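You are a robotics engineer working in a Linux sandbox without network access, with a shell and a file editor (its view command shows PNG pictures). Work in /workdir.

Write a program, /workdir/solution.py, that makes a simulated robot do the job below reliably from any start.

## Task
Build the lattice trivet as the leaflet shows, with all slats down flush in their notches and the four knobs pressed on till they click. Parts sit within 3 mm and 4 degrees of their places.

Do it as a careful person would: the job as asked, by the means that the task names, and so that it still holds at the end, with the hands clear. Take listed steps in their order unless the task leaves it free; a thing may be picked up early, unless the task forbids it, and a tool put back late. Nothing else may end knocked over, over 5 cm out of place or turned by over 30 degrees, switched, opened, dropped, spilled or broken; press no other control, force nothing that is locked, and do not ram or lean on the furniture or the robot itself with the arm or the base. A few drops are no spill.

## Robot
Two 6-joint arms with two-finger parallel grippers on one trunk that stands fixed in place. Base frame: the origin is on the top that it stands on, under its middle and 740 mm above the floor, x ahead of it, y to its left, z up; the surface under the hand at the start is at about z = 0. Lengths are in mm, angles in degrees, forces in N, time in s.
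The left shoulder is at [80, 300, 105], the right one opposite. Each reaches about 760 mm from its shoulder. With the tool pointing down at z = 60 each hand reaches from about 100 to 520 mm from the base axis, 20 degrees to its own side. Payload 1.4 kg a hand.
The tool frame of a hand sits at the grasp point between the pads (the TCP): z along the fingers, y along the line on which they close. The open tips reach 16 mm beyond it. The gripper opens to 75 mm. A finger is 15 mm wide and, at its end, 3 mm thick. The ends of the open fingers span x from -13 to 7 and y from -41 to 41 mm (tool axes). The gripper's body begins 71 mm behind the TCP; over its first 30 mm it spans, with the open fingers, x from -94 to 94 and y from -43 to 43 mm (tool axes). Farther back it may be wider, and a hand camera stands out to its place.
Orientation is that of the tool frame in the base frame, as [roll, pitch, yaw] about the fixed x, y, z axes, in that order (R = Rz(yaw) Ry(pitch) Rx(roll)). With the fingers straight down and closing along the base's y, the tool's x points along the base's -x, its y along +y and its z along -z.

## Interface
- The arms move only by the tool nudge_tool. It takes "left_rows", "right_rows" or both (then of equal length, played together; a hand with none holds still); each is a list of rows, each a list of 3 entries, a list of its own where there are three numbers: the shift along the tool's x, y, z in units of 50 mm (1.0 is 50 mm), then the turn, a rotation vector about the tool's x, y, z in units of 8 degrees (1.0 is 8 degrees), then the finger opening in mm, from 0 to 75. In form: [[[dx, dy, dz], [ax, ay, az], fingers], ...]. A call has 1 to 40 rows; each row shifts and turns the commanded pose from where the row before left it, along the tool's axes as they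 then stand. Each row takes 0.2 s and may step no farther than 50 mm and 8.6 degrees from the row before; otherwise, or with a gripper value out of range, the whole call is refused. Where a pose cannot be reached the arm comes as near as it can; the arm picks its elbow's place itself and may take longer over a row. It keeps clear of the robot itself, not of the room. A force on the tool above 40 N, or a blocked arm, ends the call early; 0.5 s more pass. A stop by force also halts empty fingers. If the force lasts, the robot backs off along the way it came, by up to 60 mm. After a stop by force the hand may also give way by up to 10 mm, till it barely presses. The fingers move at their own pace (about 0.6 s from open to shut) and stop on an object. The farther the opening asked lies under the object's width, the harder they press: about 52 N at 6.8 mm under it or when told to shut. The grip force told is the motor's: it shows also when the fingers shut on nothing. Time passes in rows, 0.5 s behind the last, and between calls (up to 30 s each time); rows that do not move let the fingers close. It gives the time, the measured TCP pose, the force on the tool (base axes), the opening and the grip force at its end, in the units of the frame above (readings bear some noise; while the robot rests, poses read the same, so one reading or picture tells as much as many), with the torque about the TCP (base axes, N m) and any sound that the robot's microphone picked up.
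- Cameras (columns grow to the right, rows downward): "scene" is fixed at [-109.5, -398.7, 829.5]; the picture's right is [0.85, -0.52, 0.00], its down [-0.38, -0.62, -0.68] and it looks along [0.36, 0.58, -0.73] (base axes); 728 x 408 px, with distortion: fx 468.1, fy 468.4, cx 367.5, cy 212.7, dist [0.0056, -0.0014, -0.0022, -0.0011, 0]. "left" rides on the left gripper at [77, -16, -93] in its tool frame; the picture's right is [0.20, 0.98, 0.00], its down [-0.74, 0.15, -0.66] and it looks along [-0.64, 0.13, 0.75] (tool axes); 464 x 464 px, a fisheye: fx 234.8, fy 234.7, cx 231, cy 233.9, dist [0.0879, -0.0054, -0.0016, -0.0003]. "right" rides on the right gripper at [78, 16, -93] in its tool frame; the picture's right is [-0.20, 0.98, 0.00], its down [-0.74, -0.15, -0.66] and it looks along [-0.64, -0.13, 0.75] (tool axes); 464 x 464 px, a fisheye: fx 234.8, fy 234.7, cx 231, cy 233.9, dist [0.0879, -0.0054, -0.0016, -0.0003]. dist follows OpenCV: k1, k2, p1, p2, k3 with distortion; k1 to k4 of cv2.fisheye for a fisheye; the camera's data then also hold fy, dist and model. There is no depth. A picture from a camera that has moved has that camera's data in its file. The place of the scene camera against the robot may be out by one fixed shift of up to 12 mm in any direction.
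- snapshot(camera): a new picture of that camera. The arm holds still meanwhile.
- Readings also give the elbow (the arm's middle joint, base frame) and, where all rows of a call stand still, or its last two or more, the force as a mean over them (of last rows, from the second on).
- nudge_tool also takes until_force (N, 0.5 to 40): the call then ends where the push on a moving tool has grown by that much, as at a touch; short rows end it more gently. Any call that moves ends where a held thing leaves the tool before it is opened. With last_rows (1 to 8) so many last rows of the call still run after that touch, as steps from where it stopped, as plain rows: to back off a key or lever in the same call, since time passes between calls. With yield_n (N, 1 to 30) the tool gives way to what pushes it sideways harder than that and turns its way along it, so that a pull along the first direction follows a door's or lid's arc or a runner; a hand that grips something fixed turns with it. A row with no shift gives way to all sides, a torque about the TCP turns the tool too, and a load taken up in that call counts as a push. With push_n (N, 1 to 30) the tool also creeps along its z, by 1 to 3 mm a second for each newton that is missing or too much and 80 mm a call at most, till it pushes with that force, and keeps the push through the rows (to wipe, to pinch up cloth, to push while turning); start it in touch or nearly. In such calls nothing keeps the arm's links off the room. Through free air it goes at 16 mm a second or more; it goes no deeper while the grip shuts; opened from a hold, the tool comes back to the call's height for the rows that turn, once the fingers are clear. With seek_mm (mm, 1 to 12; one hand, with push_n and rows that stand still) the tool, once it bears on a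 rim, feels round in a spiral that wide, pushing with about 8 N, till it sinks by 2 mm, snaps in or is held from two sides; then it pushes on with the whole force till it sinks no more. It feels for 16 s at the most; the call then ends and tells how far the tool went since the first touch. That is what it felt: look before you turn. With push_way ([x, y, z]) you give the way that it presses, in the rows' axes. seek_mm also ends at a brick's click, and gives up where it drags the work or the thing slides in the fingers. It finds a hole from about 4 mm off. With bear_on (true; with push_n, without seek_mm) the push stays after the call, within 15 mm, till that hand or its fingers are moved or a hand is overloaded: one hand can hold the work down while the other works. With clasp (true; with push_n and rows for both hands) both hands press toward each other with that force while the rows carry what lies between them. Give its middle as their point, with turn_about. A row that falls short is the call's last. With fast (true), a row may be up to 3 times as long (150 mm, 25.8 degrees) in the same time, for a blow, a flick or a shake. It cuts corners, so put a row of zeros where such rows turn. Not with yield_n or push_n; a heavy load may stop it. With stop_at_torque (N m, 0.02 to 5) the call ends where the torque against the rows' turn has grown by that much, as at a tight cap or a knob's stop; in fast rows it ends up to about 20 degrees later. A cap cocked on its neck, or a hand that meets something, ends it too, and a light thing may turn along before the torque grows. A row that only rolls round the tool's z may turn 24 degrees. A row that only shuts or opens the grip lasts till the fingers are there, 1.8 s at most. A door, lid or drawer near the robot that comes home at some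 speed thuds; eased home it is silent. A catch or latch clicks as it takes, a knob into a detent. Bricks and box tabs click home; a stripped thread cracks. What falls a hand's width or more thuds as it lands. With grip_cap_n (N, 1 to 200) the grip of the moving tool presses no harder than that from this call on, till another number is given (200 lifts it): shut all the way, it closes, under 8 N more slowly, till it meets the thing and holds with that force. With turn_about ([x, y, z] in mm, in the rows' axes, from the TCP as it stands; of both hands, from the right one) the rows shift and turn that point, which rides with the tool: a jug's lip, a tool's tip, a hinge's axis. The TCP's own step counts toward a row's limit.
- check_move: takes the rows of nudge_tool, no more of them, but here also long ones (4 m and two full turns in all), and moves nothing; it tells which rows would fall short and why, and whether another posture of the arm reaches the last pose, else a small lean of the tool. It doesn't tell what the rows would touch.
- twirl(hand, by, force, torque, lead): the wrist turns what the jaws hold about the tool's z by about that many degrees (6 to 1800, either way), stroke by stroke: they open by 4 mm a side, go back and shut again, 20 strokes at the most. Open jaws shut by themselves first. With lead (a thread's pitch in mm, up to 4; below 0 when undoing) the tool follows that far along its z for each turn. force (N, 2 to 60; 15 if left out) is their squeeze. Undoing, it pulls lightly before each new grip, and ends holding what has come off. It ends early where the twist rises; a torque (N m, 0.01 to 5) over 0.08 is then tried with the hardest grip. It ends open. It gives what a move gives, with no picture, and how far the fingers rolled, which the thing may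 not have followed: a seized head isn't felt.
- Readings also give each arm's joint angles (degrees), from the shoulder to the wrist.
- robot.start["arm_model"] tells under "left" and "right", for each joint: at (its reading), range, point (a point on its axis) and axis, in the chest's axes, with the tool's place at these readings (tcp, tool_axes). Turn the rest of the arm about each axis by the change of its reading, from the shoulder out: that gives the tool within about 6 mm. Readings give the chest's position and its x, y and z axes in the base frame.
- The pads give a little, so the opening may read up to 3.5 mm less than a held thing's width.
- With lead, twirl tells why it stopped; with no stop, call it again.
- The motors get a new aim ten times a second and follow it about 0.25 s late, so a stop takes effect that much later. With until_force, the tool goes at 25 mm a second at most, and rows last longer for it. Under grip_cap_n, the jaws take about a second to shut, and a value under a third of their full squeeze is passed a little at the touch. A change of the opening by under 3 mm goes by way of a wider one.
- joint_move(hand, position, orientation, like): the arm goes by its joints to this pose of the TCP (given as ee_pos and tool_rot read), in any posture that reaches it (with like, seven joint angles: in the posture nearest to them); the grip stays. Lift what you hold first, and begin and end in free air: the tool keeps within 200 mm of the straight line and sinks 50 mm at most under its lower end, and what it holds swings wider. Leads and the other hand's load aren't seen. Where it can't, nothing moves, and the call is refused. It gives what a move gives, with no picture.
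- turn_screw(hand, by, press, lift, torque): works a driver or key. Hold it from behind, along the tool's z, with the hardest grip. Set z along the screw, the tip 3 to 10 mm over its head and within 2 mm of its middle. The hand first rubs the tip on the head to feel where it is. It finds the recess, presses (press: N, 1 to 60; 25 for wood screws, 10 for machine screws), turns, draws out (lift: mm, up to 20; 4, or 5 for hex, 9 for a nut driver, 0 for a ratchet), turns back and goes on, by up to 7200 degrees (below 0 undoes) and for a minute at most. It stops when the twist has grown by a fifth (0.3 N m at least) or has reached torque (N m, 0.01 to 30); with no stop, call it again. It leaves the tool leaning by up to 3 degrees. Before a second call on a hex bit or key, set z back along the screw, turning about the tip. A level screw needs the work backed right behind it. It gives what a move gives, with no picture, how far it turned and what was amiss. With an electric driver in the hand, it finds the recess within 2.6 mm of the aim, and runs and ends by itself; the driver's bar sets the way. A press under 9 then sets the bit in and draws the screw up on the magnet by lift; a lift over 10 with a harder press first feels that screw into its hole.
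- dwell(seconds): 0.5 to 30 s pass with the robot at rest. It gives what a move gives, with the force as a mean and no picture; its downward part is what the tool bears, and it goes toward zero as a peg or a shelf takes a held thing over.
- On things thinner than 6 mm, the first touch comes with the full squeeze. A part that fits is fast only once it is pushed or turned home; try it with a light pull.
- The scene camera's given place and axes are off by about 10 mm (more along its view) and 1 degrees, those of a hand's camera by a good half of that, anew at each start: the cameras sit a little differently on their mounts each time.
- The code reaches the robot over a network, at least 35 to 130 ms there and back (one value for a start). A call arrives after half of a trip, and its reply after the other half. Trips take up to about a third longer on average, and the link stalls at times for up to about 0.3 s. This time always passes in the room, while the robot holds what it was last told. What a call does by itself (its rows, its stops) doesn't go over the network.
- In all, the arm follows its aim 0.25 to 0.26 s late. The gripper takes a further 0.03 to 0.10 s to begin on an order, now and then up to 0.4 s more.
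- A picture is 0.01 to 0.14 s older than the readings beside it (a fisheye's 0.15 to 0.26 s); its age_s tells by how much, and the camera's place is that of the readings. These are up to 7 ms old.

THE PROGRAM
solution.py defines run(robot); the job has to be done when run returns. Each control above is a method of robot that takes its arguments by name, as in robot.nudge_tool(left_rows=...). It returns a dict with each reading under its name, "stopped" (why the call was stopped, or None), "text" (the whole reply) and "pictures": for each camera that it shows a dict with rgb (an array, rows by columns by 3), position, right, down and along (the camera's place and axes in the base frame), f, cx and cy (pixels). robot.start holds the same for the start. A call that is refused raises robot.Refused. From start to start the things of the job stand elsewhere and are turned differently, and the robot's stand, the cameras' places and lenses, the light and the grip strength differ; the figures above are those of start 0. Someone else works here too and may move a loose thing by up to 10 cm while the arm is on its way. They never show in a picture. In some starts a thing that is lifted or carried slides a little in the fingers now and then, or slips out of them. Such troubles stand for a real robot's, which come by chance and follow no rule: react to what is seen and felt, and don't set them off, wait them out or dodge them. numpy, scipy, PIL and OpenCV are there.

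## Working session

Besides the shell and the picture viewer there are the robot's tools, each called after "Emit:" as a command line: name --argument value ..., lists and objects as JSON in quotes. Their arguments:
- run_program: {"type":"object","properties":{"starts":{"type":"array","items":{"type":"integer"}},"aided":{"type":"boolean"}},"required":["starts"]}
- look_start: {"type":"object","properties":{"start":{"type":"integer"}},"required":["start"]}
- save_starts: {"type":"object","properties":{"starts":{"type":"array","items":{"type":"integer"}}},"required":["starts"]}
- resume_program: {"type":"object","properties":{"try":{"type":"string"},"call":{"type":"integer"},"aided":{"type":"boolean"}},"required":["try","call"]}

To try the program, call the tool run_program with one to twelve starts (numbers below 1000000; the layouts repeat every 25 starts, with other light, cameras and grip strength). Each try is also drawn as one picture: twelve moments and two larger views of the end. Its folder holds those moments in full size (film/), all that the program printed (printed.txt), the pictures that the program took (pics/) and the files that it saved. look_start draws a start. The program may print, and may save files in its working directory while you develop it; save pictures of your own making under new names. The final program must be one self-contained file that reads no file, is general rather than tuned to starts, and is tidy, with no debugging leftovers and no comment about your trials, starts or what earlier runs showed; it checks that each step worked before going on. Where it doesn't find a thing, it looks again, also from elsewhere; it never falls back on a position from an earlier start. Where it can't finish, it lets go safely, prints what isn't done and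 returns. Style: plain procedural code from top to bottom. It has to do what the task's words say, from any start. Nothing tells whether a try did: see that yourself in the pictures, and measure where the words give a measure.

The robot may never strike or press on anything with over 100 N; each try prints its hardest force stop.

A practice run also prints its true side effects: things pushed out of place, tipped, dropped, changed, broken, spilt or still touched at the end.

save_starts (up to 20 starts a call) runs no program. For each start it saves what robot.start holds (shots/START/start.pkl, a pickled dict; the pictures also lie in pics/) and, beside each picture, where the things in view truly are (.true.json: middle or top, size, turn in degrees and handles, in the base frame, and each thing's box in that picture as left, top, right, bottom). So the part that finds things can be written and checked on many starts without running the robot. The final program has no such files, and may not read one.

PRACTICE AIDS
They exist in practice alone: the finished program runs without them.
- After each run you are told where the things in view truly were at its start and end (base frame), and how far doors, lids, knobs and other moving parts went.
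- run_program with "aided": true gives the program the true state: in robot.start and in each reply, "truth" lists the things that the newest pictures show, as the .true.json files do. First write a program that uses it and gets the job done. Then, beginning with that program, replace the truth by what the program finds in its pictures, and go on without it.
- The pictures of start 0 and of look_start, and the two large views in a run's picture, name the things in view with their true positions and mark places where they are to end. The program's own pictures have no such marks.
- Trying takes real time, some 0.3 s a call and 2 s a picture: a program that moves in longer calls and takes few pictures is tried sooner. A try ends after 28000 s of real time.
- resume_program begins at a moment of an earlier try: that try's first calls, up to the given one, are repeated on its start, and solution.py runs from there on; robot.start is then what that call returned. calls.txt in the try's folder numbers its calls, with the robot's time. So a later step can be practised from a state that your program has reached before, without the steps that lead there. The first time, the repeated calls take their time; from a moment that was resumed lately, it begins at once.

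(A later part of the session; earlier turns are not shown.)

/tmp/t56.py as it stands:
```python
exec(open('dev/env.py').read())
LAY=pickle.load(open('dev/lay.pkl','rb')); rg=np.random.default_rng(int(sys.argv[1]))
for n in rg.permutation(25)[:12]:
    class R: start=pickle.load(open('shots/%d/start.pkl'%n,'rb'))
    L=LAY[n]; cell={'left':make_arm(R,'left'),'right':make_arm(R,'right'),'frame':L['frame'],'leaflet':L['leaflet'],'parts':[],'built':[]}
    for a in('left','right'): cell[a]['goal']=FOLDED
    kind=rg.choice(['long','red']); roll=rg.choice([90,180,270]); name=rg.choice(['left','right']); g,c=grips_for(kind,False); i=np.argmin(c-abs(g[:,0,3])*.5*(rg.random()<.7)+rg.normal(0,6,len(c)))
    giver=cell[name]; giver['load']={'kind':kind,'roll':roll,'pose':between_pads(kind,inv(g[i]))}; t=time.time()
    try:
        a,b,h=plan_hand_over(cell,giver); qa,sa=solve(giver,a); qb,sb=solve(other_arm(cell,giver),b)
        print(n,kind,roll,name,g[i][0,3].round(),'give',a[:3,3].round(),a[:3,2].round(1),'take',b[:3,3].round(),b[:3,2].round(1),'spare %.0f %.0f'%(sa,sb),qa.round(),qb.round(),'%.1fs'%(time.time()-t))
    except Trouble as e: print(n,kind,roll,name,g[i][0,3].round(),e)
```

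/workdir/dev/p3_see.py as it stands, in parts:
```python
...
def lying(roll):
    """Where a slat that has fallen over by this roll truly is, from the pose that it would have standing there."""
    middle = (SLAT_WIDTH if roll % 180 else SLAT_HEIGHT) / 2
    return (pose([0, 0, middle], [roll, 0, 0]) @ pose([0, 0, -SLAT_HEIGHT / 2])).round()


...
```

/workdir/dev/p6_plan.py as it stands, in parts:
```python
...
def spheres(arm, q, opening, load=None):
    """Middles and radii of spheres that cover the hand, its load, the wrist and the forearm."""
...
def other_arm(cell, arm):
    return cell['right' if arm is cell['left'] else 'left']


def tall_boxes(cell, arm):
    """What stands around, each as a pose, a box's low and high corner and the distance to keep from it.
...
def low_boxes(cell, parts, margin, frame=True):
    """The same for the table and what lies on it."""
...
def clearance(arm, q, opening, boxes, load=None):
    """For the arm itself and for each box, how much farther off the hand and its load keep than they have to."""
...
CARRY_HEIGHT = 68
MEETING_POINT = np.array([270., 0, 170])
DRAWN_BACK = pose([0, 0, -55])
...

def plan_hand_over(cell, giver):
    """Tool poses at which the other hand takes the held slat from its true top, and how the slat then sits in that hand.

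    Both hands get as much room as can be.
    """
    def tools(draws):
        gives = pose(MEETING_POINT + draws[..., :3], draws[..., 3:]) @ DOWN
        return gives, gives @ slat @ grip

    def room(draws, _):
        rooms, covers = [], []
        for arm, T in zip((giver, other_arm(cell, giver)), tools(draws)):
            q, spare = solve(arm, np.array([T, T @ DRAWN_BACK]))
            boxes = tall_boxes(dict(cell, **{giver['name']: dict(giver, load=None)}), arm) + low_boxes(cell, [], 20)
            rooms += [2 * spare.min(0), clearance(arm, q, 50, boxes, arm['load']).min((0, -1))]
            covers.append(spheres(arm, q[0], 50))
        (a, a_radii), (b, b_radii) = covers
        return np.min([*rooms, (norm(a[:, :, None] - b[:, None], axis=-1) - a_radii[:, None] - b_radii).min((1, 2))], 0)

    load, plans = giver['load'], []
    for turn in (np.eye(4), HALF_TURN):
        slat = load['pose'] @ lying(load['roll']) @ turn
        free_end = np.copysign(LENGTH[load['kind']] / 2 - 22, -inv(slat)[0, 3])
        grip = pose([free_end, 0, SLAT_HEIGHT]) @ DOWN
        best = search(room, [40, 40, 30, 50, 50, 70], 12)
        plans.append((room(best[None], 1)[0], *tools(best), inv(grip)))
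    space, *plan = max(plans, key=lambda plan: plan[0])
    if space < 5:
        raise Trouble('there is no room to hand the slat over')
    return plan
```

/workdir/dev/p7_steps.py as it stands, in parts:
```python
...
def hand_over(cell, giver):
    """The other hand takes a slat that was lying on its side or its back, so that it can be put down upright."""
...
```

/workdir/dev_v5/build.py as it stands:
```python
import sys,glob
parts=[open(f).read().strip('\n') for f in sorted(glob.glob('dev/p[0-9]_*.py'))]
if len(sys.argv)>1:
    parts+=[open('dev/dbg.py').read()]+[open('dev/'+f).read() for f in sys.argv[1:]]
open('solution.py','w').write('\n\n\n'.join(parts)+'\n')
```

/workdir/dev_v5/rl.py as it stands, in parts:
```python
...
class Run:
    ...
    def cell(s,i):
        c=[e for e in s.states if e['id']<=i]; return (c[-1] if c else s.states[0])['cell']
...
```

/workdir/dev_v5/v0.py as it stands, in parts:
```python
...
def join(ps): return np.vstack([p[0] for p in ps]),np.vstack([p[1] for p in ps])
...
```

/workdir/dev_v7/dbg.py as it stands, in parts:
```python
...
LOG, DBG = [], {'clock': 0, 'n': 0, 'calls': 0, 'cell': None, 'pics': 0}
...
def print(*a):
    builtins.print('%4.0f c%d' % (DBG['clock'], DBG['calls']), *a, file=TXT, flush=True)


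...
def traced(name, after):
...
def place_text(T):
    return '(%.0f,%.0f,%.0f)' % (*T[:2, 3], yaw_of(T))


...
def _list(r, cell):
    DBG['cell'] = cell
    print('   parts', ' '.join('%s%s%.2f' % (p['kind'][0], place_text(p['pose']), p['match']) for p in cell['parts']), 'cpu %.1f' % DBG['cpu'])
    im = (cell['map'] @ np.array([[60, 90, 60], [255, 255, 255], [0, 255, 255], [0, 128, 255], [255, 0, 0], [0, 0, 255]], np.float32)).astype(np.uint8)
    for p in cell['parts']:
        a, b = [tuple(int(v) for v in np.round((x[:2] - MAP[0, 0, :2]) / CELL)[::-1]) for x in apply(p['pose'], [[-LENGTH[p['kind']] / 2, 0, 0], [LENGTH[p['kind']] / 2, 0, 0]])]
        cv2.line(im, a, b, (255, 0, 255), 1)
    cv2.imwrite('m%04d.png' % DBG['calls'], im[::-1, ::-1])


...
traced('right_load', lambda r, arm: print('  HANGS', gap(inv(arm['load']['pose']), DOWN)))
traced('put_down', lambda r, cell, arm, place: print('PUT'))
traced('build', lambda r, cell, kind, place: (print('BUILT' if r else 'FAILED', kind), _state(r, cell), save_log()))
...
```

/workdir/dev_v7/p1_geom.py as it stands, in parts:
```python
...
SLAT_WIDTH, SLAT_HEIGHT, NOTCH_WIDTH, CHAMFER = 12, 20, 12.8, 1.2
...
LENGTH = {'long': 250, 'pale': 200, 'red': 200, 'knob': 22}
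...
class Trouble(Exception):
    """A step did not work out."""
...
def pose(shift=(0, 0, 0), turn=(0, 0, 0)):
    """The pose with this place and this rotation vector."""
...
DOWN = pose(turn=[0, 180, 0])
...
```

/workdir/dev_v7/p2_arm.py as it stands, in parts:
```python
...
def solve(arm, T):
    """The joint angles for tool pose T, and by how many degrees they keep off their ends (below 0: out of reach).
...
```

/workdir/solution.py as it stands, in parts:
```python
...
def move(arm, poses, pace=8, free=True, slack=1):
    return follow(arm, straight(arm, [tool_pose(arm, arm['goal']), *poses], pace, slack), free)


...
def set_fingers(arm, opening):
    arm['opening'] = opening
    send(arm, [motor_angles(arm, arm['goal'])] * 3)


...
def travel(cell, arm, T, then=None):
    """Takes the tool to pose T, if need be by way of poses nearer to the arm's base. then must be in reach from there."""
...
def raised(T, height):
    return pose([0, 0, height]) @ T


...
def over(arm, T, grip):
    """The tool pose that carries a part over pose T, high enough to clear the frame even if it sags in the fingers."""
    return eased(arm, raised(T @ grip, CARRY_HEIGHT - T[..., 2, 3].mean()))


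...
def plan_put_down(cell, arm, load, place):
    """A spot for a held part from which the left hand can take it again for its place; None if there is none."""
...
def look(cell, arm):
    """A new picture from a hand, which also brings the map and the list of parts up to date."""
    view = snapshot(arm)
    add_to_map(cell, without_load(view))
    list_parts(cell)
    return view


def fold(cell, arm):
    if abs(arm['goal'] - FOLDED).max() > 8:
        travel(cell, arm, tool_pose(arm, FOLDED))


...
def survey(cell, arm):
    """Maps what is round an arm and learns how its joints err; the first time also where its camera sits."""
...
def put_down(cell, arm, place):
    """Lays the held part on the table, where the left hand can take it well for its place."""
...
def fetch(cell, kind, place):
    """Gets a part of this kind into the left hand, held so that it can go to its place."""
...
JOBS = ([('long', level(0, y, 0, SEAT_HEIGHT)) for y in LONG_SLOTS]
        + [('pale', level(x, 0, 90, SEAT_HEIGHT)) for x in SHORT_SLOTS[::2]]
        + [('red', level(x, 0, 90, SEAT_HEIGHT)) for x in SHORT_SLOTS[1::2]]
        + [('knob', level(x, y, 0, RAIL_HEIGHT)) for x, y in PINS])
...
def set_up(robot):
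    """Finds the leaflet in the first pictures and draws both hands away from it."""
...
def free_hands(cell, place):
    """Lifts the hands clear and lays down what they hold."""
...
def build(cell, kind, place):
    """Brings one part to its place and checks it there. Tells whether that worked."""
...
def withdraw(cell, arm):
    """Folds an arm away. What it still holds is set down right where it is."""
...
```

```bash
cd /workdir; export OMP_NUM_THREADS=1 OPENBLAS_NUM_THREADS=1; cat dev/ed.py; python3 - <<'E'
s=open('dev/p6_plan.py').read()
i=s.index('def plan_hand_over')
s=s[:i]+'''def plan_hand_over(cell, giver):
    """Tool poses at which the other hand takes the held slat from its true top, and how the slat then sits in that hand.

    Of many poses of the slat between the arms, the one is chosen that leaves both hands the most room.
    """
    load, arms, random = giver['load'], (giver, other_arm(cell, giver)), np.random.default_rng(0)
    held = load['pose'] @ lying(load['roll'])
    free_end = np.copysign(LENGTH[load['kind']] / 2 - 22, -inv(held)[0, 3])
    grips = pose([free_end, 0, SLAT_HEIGHT], random.choice([0, 180], (DRAWS, 1)) * [0, 0, 1]) @ DOWN
    slats = pose(random.uniform(*MEETING_ROOM, (DRAWS, 3)), Rotation.random(DRAWS, random).as_rotvec(degrees=True))
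    tools = np.array([slats @ inv(held), slats @ grips])
    angles, spares = zip(*[solve(arm, np.array([T, T @ DRAWN_BACK])) for arm, T in zip(arms, tools)])
    able = np.min(spares, (0, 1)) > 3
    rooms, covers = [2 * np.min(spares, (0, 1))[able]], []
    for arm, q in zip(arms, angles):
        boxes = tall_boxes(dict(cell, **{giver['name']: dict(giver, load=None)}), arm) + low_boxes(cell, [], 20)
        rooms.append(clearance(arm, q[:, able], 50, boxes, arm['load']).min((0, -1)))
        covers.append(spheres(arm, q[0, able], 50))
    (a, a_radii), (b, b_radii) = covers
    room = np.min([*rooms, (norm(a[:, :, None] - b[:, None], axis=-1) - a_radii[:, None] - b_radii).min((1, 2))], 0)
    if not (room > 5).any():
        raise Trouble('there is no room to hand the slat over')
    best = np.flatnonzero(able)[np.argmax(room)]
    return *tools[:, best], inv(grips[best])
'''
s=s.replace("MEETING_POINT = np.array([270., 0, 170])","MEETING_ROOM, DRAWS = ([190, -150, 110], [400, 100, 270]), 20000")
open('dev/p6_plan.py','w').write(s)
E
sed -i 's/^    except Trouble as e/    except Trouble as e/' /tmp/t56.py
python3 - <<'E'
s=open('/workdir/dev/p6_plan.py').read()
open('/tmp/p6_dbg.py','w').write(s.replace("    if not (room > 5).any():","    print('able',able.sum(),'ok',(room>5).sum(),'best',room.max().round() if len(room) else None,end=' ')\n    if not (room > 5).any():"))
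t=open('/tmp/t56.py').read().replace("LAY=pickle","exec(open('/tmp/p6_dbg.py').read())\nLAY=pickle")
open('/tmp/t57.py','w').write(t)
E
python3 /tmp/t57.py 0 & python3 /tmp/t57.py 1 > /tmp/o2; wait; cat /tmp/o2
```

```text
def sub(f,*pairs):
    p='/workdir/dev/'+f; s=open(p).read()
    for a,b in pairs:
        assert s.count(a)>=1,(f,a); s=s.replace(a,b)
    open(p,'w').write(s)
def between(f,a,b,new):
    p='/workdir/dev/'+f; s=open(p).read(); i=s.index(a); j=s.index(b,i) if b else len(s)
    open(p,'w').write(s[:i]+new+s[j:])
able 29 ok 0 best -28.0 19 long 180 left -102.0 there is no room to hand the slat over
able 17 ok 0 best -67.0 4 long 270 left -103.0 there is no room to hand the slat over
able 276 ok 145 best 70.0 10 long 270 right 97.0 give [427.  30. 327.] [ 0.8  0.6 -0.1] take [341. 115. 166.] [ 0.4 -0.7 -0.5] spare 71 49 [ 41.  -3. 101.  -1.  94.  34.] [ 19. -19. 126.  23.  58. -11.] 0.4s
able 12 ok 0 best -66.0 11 red 180 left -84.0 there is no room to hand the slat over
able 272 ok 157 best 47.0 24 long 270 right -99.0 give [ 303. -103.  170.] [ 0.6  0.5 -0.7] take [364. -40. 353.] [ 0.7 -0.7 -0. ] spare 50 67 [ 37. -25. 125.  31.  86.  -2.] [ 45. -12. 107.  -5.  87.  21.] 0.3s
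able 47 ok 18 best 41.0 2 red 90 right 37.0 give [245. -19. 141.] [ 0.4  0.3 -0.9] take [353. -56. 166.] [-0.3 -0.9 -0.4] spare 28 23 [ 71.  -6. 115.  50. 105. -89.] [31. 32. 76. 46. 25. 10.] 0.2s
able 247 ok 0 best -9.0 23 long 90 left 55.0 there is no room to hand the slat over
able 41 ok 0 best -58.0 6 red 180 left -2.0 there is no room to hand the slat over
able 28 ok 23 best 35.0 16 red 90 right -83.0 give [ 226. -116.  169.] [ 0.8  0.4 -0.4] take [156.   6.  90.] [-0.1 -0.6 -0.8] spare 23 46 [ 88. -41. 152.  26. 142. -82.] [ 58. -10. 128.  30.  65.   5.] 0.2s
able 50 ok 0 best -31.0 22 long 270 left 99.0 there is no room to hand the slat over
able 239 ok 152 best 75.0 3 red 270 right 79.0 give [417. -44. 209.] [ 0.3  0.7 -0.6] take [290.  11. 133.] [ 0.2 -0.7 -0.7] spare 49 58 [21. 11. 89. 39. 56. 30.] [ 38.  -4. 117.  27.  66.  21.] 0.4s
able 13 ok 0 best -47.0 21 long 180 left -103.0 there is no room to hand the slat over
able 248 ok 3 best 14.0 1 red 90 left -82.0 give [ 255. -126.  181.] [ 0.3 -0.3 -0.9] take [ 401. -156.  242.] [ 0.2  0.9 -0.2] spare 18 15 [ 65.  29.  57.  69. 100.  52.] [-3.  6. 99. 39. 18. 10.] 0.6s
able 239 ok 0 best -17.0 20 red 90 left 78.0 there is no room to hand the slat over
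able 32 ok 26 best 37.0 7 long 180 right -102.0 give [254.  51. 171.] [-0.  1.  0.] take [168.  51. 357.] [ 0.1 -1.  -0.1] spare 25 41 [ 45.  -6. 150. -55.  43. -24.] [ 49. -47. 119.  23.  53. -28.] 0.2s
able 57 ok 33 best 26.0 21 long 90 right -21.0 give [220.  21. 267.] [ 0.3  0.7 -0.7] take [103.  58. 242.] [ 0.  -0.7 -0.7] spare 15 14 [  73.  -19.  106.   46.   95. -103.] [  90.  -45.  123.   55.   90. -103.] 0.2s
able 62 ok 18 best 23.0 17 red 90 right 79.0 give [162. -95. 129.] [ 0.6  0.7 -0.5] take [304. -89. 200.] [ 0.3 -0.7 -0.6] spare 11 57 [104. -56. 163.  27. 134. -98.] [49.  8. 94. 30. 75. 40.] 0.2s
able 47 ok 24 best 30.0 15 long 180 right 99.0 give [288. -93. 329.] [0.3 0.9 0.3] take [314.  17. 160.] [-0.3 -0.8 -0.5] spare 29 18 [ 14. -36. 145. -47.  35.  26.] [ 22.  14. 110.  49.  28. 100.] 0.2s
able 238 ok 123 best 81.0 23 long 270 right 98.0 give [294. -80. 307.] [ 0.8  0.6 -0.3] take [200.  21. 158.] [ 0.3 -0.7 -0.6] spare 51 44 [ 39. -37. 120.  23.  91.  41.] [ 59. -27. 131.  25.  84.  12.] 0.3s
able 53 ok 1 best 9.0 16 long 270 left 97.0 give [310. -99.  81.] [ 0.9 -0.1 -0.5] take [410. -85. 255.] [ 0.   1.  -0.1] spare 4 10 [  78.   31.  107.   14.  146. -113.] [  9.  10.  94.  28.  12. -15.] 0.2s
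able 17 ok 0 best -57.0 24 red 270 left -83.0 there is no room to hand the slat over
able 28 ok 23 best 35.0 11 red 90 right -83.0 give [ 226. -116.  169.] [ 0.8  0.4 -0.4] take [156.   6.  90.] [-0.1 -0.6 -0.8] spare 23 46 [ 88. -41. 152.  26. 142. -82.] [ 58. -10. 128.  30.  65.   5.] 0.2s
able 62 ok 14 best 21.0 2 long 90 right 98.0 give [145. -94. 121.] [ 0.4  0.7 -0.6] take [326. -91. 211.] [ 0.3 -0.7 -0.6] spare 13 50 [105. -58. 161.  32. 127. -96.] [47. 12. 86. 34. 74. 38.] 0.2s
able 32 ok 16 best 36.0 22 long 180 right -102.0 give [254.  51. 171.] [-0.  1.  0.] take [168.  51. 357.] [ 0.1 -1.  -0.1] spare 25 41 [ 45.  -6. 150. -55.  42. -24.] [ 49. -47. 119.  23.  53. -28.] 0.2s
```

```bash
cd /workdir; export OMP_NUM_THREADS=1 OPENBLAS_NUM_THREADS=1; python3 - <<'E'
import sys; sys.path.insert(0,'/workdir/dev'); from ed import *
sub('p6_plan.py',("return cell['right' if arm is cell['left'] else 'left']","return cell['right' if arm['name'] == 'left' else 'left']"),("[400, 100, 270]), 20000","[400, 100, 270]), 40000"))
s=open('/workdir/dev/p6_plan.py').read()
open('/tmp/p6_dbg.py','w').write(s.replace("    if not (room > 5).any():","    print('able',able.sum(),'ok',(room>5).sum(),'best',room.max().round() if len(room) else None,end=' ')\n    if not (room > 5).any():"))
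E
python3 /tmp/t57.py 0 | cut -c1-170 & python3 /tmp/t57.py 1 | cut -c1-170 > /tmp/o2; wait; cat /tmp/o2
```

```text
able 85 ok 48 best 32.0 19 long 180 left -102.0 give [391. -12. 159.] [-0.  -1.  -0.2] take [227. -33. 283.] [0.1 1.  0.1] spare 24 23 [ 27.   7. 128. -24.  26. -71.] [ 4
able 55 ok 39 best 27.0 4 long 270 left -103.0 give [252.  87. 208.] [ 0.7 -0.3 -0.6] take [144. -52. 100.] [-0.2  0.7 -0.7] spare 30 37 [ 78. -30. 132.  38. 131. -88.] [
able 604 ok 333 best 70.0 10 long 270 right 97.0 give [430.  37. 320.] [0.7 0.7 0.1] take [333. 142. 179.] [ 0.6 -0.5 -0.7] spare 62 53 [ 35.  -1. 113. -26.  77.  43.] [ 
able 36 ok 28 best 29.0 11 red 180 left -84.0 give [157.  -9. 232.] [-0.1 -1.   0. ] take [296. -74. 287.] [0.3 1.  0. ] spare 21 27 [ 44. -25. 153. -41.  39.  71.] [ 13.
able 559 ok 335 best 47.0 24 long 270 right -99.0 give [281.   8. 140.] [ 0.6  0.6 -0.5] take [281.  62. 335.] [ 0.8 -0.6  0.1] spare 39 39 [ 60. -16. 136.  -2. 103.  -2.
able 91 ok 38 best 43.0 2 red 90 right 37.0 give [ 210. -109.  131.] [ 0.7  0.4 -0.6] take [ 301. -143.  196.] [-0.  -0.8 -0.6] spare 22 40 [ 88. -40. 152.  33. 131. -91.
able 567 ok 348 best 63.0 23 long 90 left 55.0 give [347. -34. 197.] [ 0.3 -0.8 -0.5] take [208. -73. 131.] [ 0.3  0.6 -0.8] spare 58 42 [ 35.   3. 106.  18.  61.  43.] [
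able 88 ok 84 best 46.0 6 red 180 left -2.0 give [268. -52. 260.] [-0.  -1.   0.1] take [204. -59. 312.] [ 0.1  1.  -0.2] spare 32 39 [ 45. -14. 143. -48.  43. -44.] [ 43
able 49 ok 30 best 34.0 16 red 90 right -83.0 give [ 268. -113.  218.] [ 0.6  0.3 -0.8] take [178.   2. 148.] [-0.4 -0.7 -0.6] spare 31 35 [ 66. -26. 119.  55. 117. -86.]
able 104 ok 15 best 26.0 22 long 270 left 99.0 give [141.  71. 122.] [ 0.5 -0.7 -0.5] take [331.  68. 194.] [ 0.2  0.7 -0.7] spare 13 48 [107. -47. 162.  19. 132. -92.] [
able 526 ok 350 best 75.0 3 red 270 right 79.0 give [421.  45. 307.] [ 0.5  0.8 -0.1] take [345. 131. 198.] [ 0.6 -0.5 -0.7] spare 62 50 [ 32.   3. 100.  -5.  64.  39.] [
able 33 ok 21 best 25.0 21 long 180 left -103.0 give [140.  -4. 225.] [-0.2 -1.  -0. ] take [318. -81. 296.] [0.3 1.  0. ] spare 23 25 [ 44. -24. 151. -35.  31.  67.] [ 1
able 556 ok 373 best 53.0 1 red 90 left -82.0 give [279.  86. 184.] [ 0.7 -0.4 -0.5] take [332.   3. 311.] [0.6 0.8 0.2] spare 46 38 [ 57. -29. 129.  27. 114.   2.] [ 39.
able 559 ok 316 best 62.0 20 red 90 left 78.0 give [388.  14. 279.] [ 0.5 -0.7 -0.5] take [285.  -3. 161.] [ 0.5  0.7 -0.5] spare 49 40 [32.  1. 85. 38. 71. 21.] [ 46. -1
able 85 ok 63 best 42.0 7 long 180 right -102.0 give [327. -41. 169.] [-0.1  0.9 -0.4] take [251.  31. 346.] [ 0.1 -0.9  0.3] spare 26 31 [ 24.  -5. 118.  29.  28. -68.] 
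able 92 ok 54 best 20.0 21 long 90 right -21.0 give [267.  59. 191.] [ 0.6  0.5 -0.6] take [170. 109. 130.] [ 0.1 -0.8 -0.6] spare 11 32 [  76.   -5.  119.   21.  116. -1
able 123 ok 38 best 27.0 17 red 90 right 79.0 give [139. -39. 155.] [ 0.3  0.8 -0.5] take [296. -23. 168.] [ 0.1 -0.5 -0.8] spare 19 33 [ 93. -50. 155.  17. 108. -92.] [4
able 99 ok 37 best 43.0 15 long 180 right 99.0 give [172.  12. 328.] [-0.1  1.   0.2] take [286. 112. 192.] [ 0.2 -0.9 -0.3] spare 34 32 [ 54. -40. 141. -23.  48. -32.] [
able 525 ok 299 best 81.0 23 long 270 right 98.0 give [343. -28. 355.] [ 0.8  0.6 -0.1] take [289.  60. 182.] [ 0.5 -0.7 -0.5] spare 63 41 [ 42. -24. 112.   7.  93.  28.]
able 103 ok 21 best 26.0 16 long 270 left 97.0 give [143.  70. 123.] [ 0.2 -0.7 -0.6] take [331.  68. 194.] [ 0.2  0.7 -0.7] spare 13 48 [  89.  -57.  158.   29.  102. -1
able 61 ok 40 best 28.0 24 red 270 left -83.0 give [283.  91. 198.] [ 0.6 -0.1 -0.8] take [189.  18.  89.] [-0.3  0.9 -0.3] spare 22 28 [ 69. -14. 116.  57. 126. -96.] [ 
able 49 ok 29 best 34.0 11 red 90 right -83.0 give [ 268. -113.  218.] [ 0.6  0.3 -0.8] take [178.   2. 148.] [-0.4 -0.7 -0.6] spare 31 35 [ 66. -26. 119.  55. 117. -86.]
able 128 ok 41 best 35.0 2 long 90 right 98.0 give [120. -39. 153.] [ 0.1  0.8 -0.5] take [321. -24. 170.] [ 0.1 -0.5 -0.8] spare 20 30 [ 92. -53. 155.  20.  99. -93.] [3
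able 85 ok 40 best 42.0 22 long 180 right -102.0 give [327. -41. 169.] [-0.1  0.9 -0.4] take [251.  31. 346.] [ 0.1 -0.9  0.3] spare 26 31 [ 24.  -5. 118.  29.  28. -68.]
```

```bash
cd /workdir; export OMP_NUM_THREADS=1 OPENBLAS_NUM_THREADS=1; cat > dev/x_topple.py <<'E'
DBG['limit'] = 900


def main(robot):
    cell = set_up(robot)
    arm = cell['left']
    survey(cell, arm)
    rg = np.random.default_rng(int(abs(arm['errors']).sum() * 1e4))
    kind = ['long', 'pale', 'red'][rg.integers(3)]
    mode = ['side', 'side', 'back'][rg.integers(3)]
    place = [p for k, p in JOBS if k == kind][0]
    print('STAGE', kind, mode)
    fetch(cell, kind, place)
    if mode == 'back':
        survey(cell, cell['right']) if False else None
        put_down(cell, arm, place)
        survey(cell, cell['right'])
        fetch(cell, kind, place)
        arm['load']['roll'] = 180
        other = hand_over(cell, arm)
        other['load']['roll'] = 180
        spot = plan_put_down(cell, other, other['load'], place)
        put_down(cell, other, place)
        spot = other['pose']
        fold(cell, other)
    else:
        spot = plan_put_down(cell, arm, arm['load'], place)
        grip = inv(arm['load']['pose'])
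        travel(cell, arm, over(arm, spot, grip), spot @ grip)
        for a in rg.permutation([-58, 58]):
            T = raised(spot @ pose([0, 0, 10], [a, 0, 0]) @ pose([0, 0, -10]), 28) @ grip
            q, spare = solve(arm, np.array([T, raised(T, 40)]))
            if spare.min() > 1 and clearance(arm, q, 28, tall_boxes(cell, arm) + low_boxes(cell, cell['parts'], 0)).min() > 0:
                break
        else:
            print('NO TILT'); return
        move(arm, [raised(T, 40), T])
        arm['load'] = None
        set_fingers(arm, 45)
        move(arm, [raised(T, 50), over(arm, spot, grip)])
        look(cell, arm)
    cell['fallen'].add(kind)
    print('STAGED', place_text(spot))
    real = globals()['plan_fetch']
    others = [p['pose'] for p in cell['parts'] if p['kind'] == kind]
    others = sorted(others, key=lambda T: norm(T[:2, 3] - spot[:2, 3]))[1:]

    def only(cell, kind, place):
        for p in cell['parts']:
            if p['kind'] == kind and any(norm(p['pose'][:2, 3] - T[:2, 3]) < 20 for T in others):
                p['match'] = -5
                p.pop('seen by', None)
        return real(cell, kind, place)
    globals()['plan_fetch'] = only
    build(cell, kind, place)
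    free_hands(cell, place)
    for arm in (cell['left'], cell['right']):
        withdraw(cell, arm)
E
python3 - <<'E'
import sys; sys.path.insert(0,'/workdir/dev'); from ed import *
sub('dbg.py',("traced('put_down'","traced('hand_over', lambda r, cell, giver: print('HANDED to', r['name'], r['width']))\ntraced('plan_hand_over', lambda r, cell, giver: print('MEET', r[0][:3, 3], r[0][:3, 2], r[1][:3, 3], r[1][:3, 2]))\ntraced('measure', lambda r, view, kind, T, doubt, rolls: print('  SEEN', kind, r and (r['roll'], place_text(r['pose']), round(r['pose'][2, 3], 1)), list(rolls)))\ntraced('put_down'"),
("' '.join('%s%s%.2f' % (p['kind'][0], place_text(p['pose']), p['match'])","' '.join('%s%s%.2f' % (p['kind'][0], place_text(p['pose']), p.get('match', 0))"))
E
sed -n 128,145p dev/fake.py; python3 dev/build.py x_topple.py; python3 -c "import ast;ast.parse(open('solution.py').read())"; python3 -m pyflakes solution.py 2>/dev/null | head
```

```text
                c=np.vstack([f[i:i+2],b[i:i+2],f[i:i+2]*[1,0,1]+[0,side*a['width']/2,0]])
                cv2.fillPoly(m,[cv2.convexHull(np.round((project(view,apply(inv(a['camera']),c))+.5)*4-.5).astype(np.int32))],255)
            m=cv2.resize(m,(464,464),interpolation=cv2.INTER_AREA)[...,None]/255; im2=im2*(1-m)+m*25
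        im2[isheld]=im[isheld]; pic['rgb']=np.clip(blurred(im2,.7)+rg.normal(0,1.5,im.shape),0,255).astype(np.uint8); s.clock+=.15
        return {'pictures':{camera:pic},'text':'','stopped':None}
R=Robot(); t=time.time()
def _true_err(kind,T,view):
    a=R.arms[view['arm']['name']]; Tt=a['tp']@a['camera']@inv(view['pose'])@T
    c=[gap(inv(p['pose']@h)@Tt) for p in R.parts if p['kind']==kind for h in (np.eye(4),HALF_TURN)]
    m=min(c,key=lambda m:norm(m)); return m*([1]*3+[kind!='knob']*3)
traced('measure',lambda r,view,kind,*a: r is not None and print('  TRUE measure',_true_err(kind,r,view)))
traced('see_load',lambda r,view: print('  TRUE load',_true_err(view['arm']['load']['kind'],r,view)))
traced('see_placed',lambda r,cell,view,kind,place: r is not None and print('  TRUE placed',_true_err(kind,r[0],view)))
traced('survey',lambda r,cell,arm: print('  TRUE errors',R.arms[arm['name']]['errors'],'camera err',gap(arm['camera'],R.arms[arm['name']]['camera']),'frame err',gap(cell['frame'],R.frame)))
if os.environ.get('JOBS'): JOBS_ALL=JOBS; _run=lambda robot:[build(c,*j) for c in [set_up(robot)] for j in eval(os.environ['JOBS'])]
run(R)
ok=[p['inside'] and norm(R.place_of(p,p['pose'])[1][:3])<2 for p in R.parts]
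builtins.print('layout',n,faults,'done %d/13'%sum(ok),'clock %.0f pics %d cpu %.0f'%(R.clock,R.pics,time.time()-t),'|',os.popen("grep -h 'FAKE [hosdmf]\\|part: \\|Error' log.txt | cut -c1-90 | head -8 | tr '\\n' ';'").read())
```

```bash
cd /workdir; sed -i "s/_true_err(kind,r,view)))\$/_true_err(kind,r['pose'],view)))/" dev/fake.py; sed -i "s/_true_err(view\['arm'\]\['load'\]\['kind'\],r\['pose'\],view)/_true_err(view['arm']['load']['kind'],r,view)/" dev/fake.py; sed -n 138,139p dev/fake.py
```

```text
traced('measure',lambda r,view,kind,*a: r is not None and print('  TRUE measure',_true_err(kind,r['pose'],view)))
traced('see_load',lambda r,view: print('  TRUE load',_true_err(view['arm']['load']['kind'],r,view)))
```

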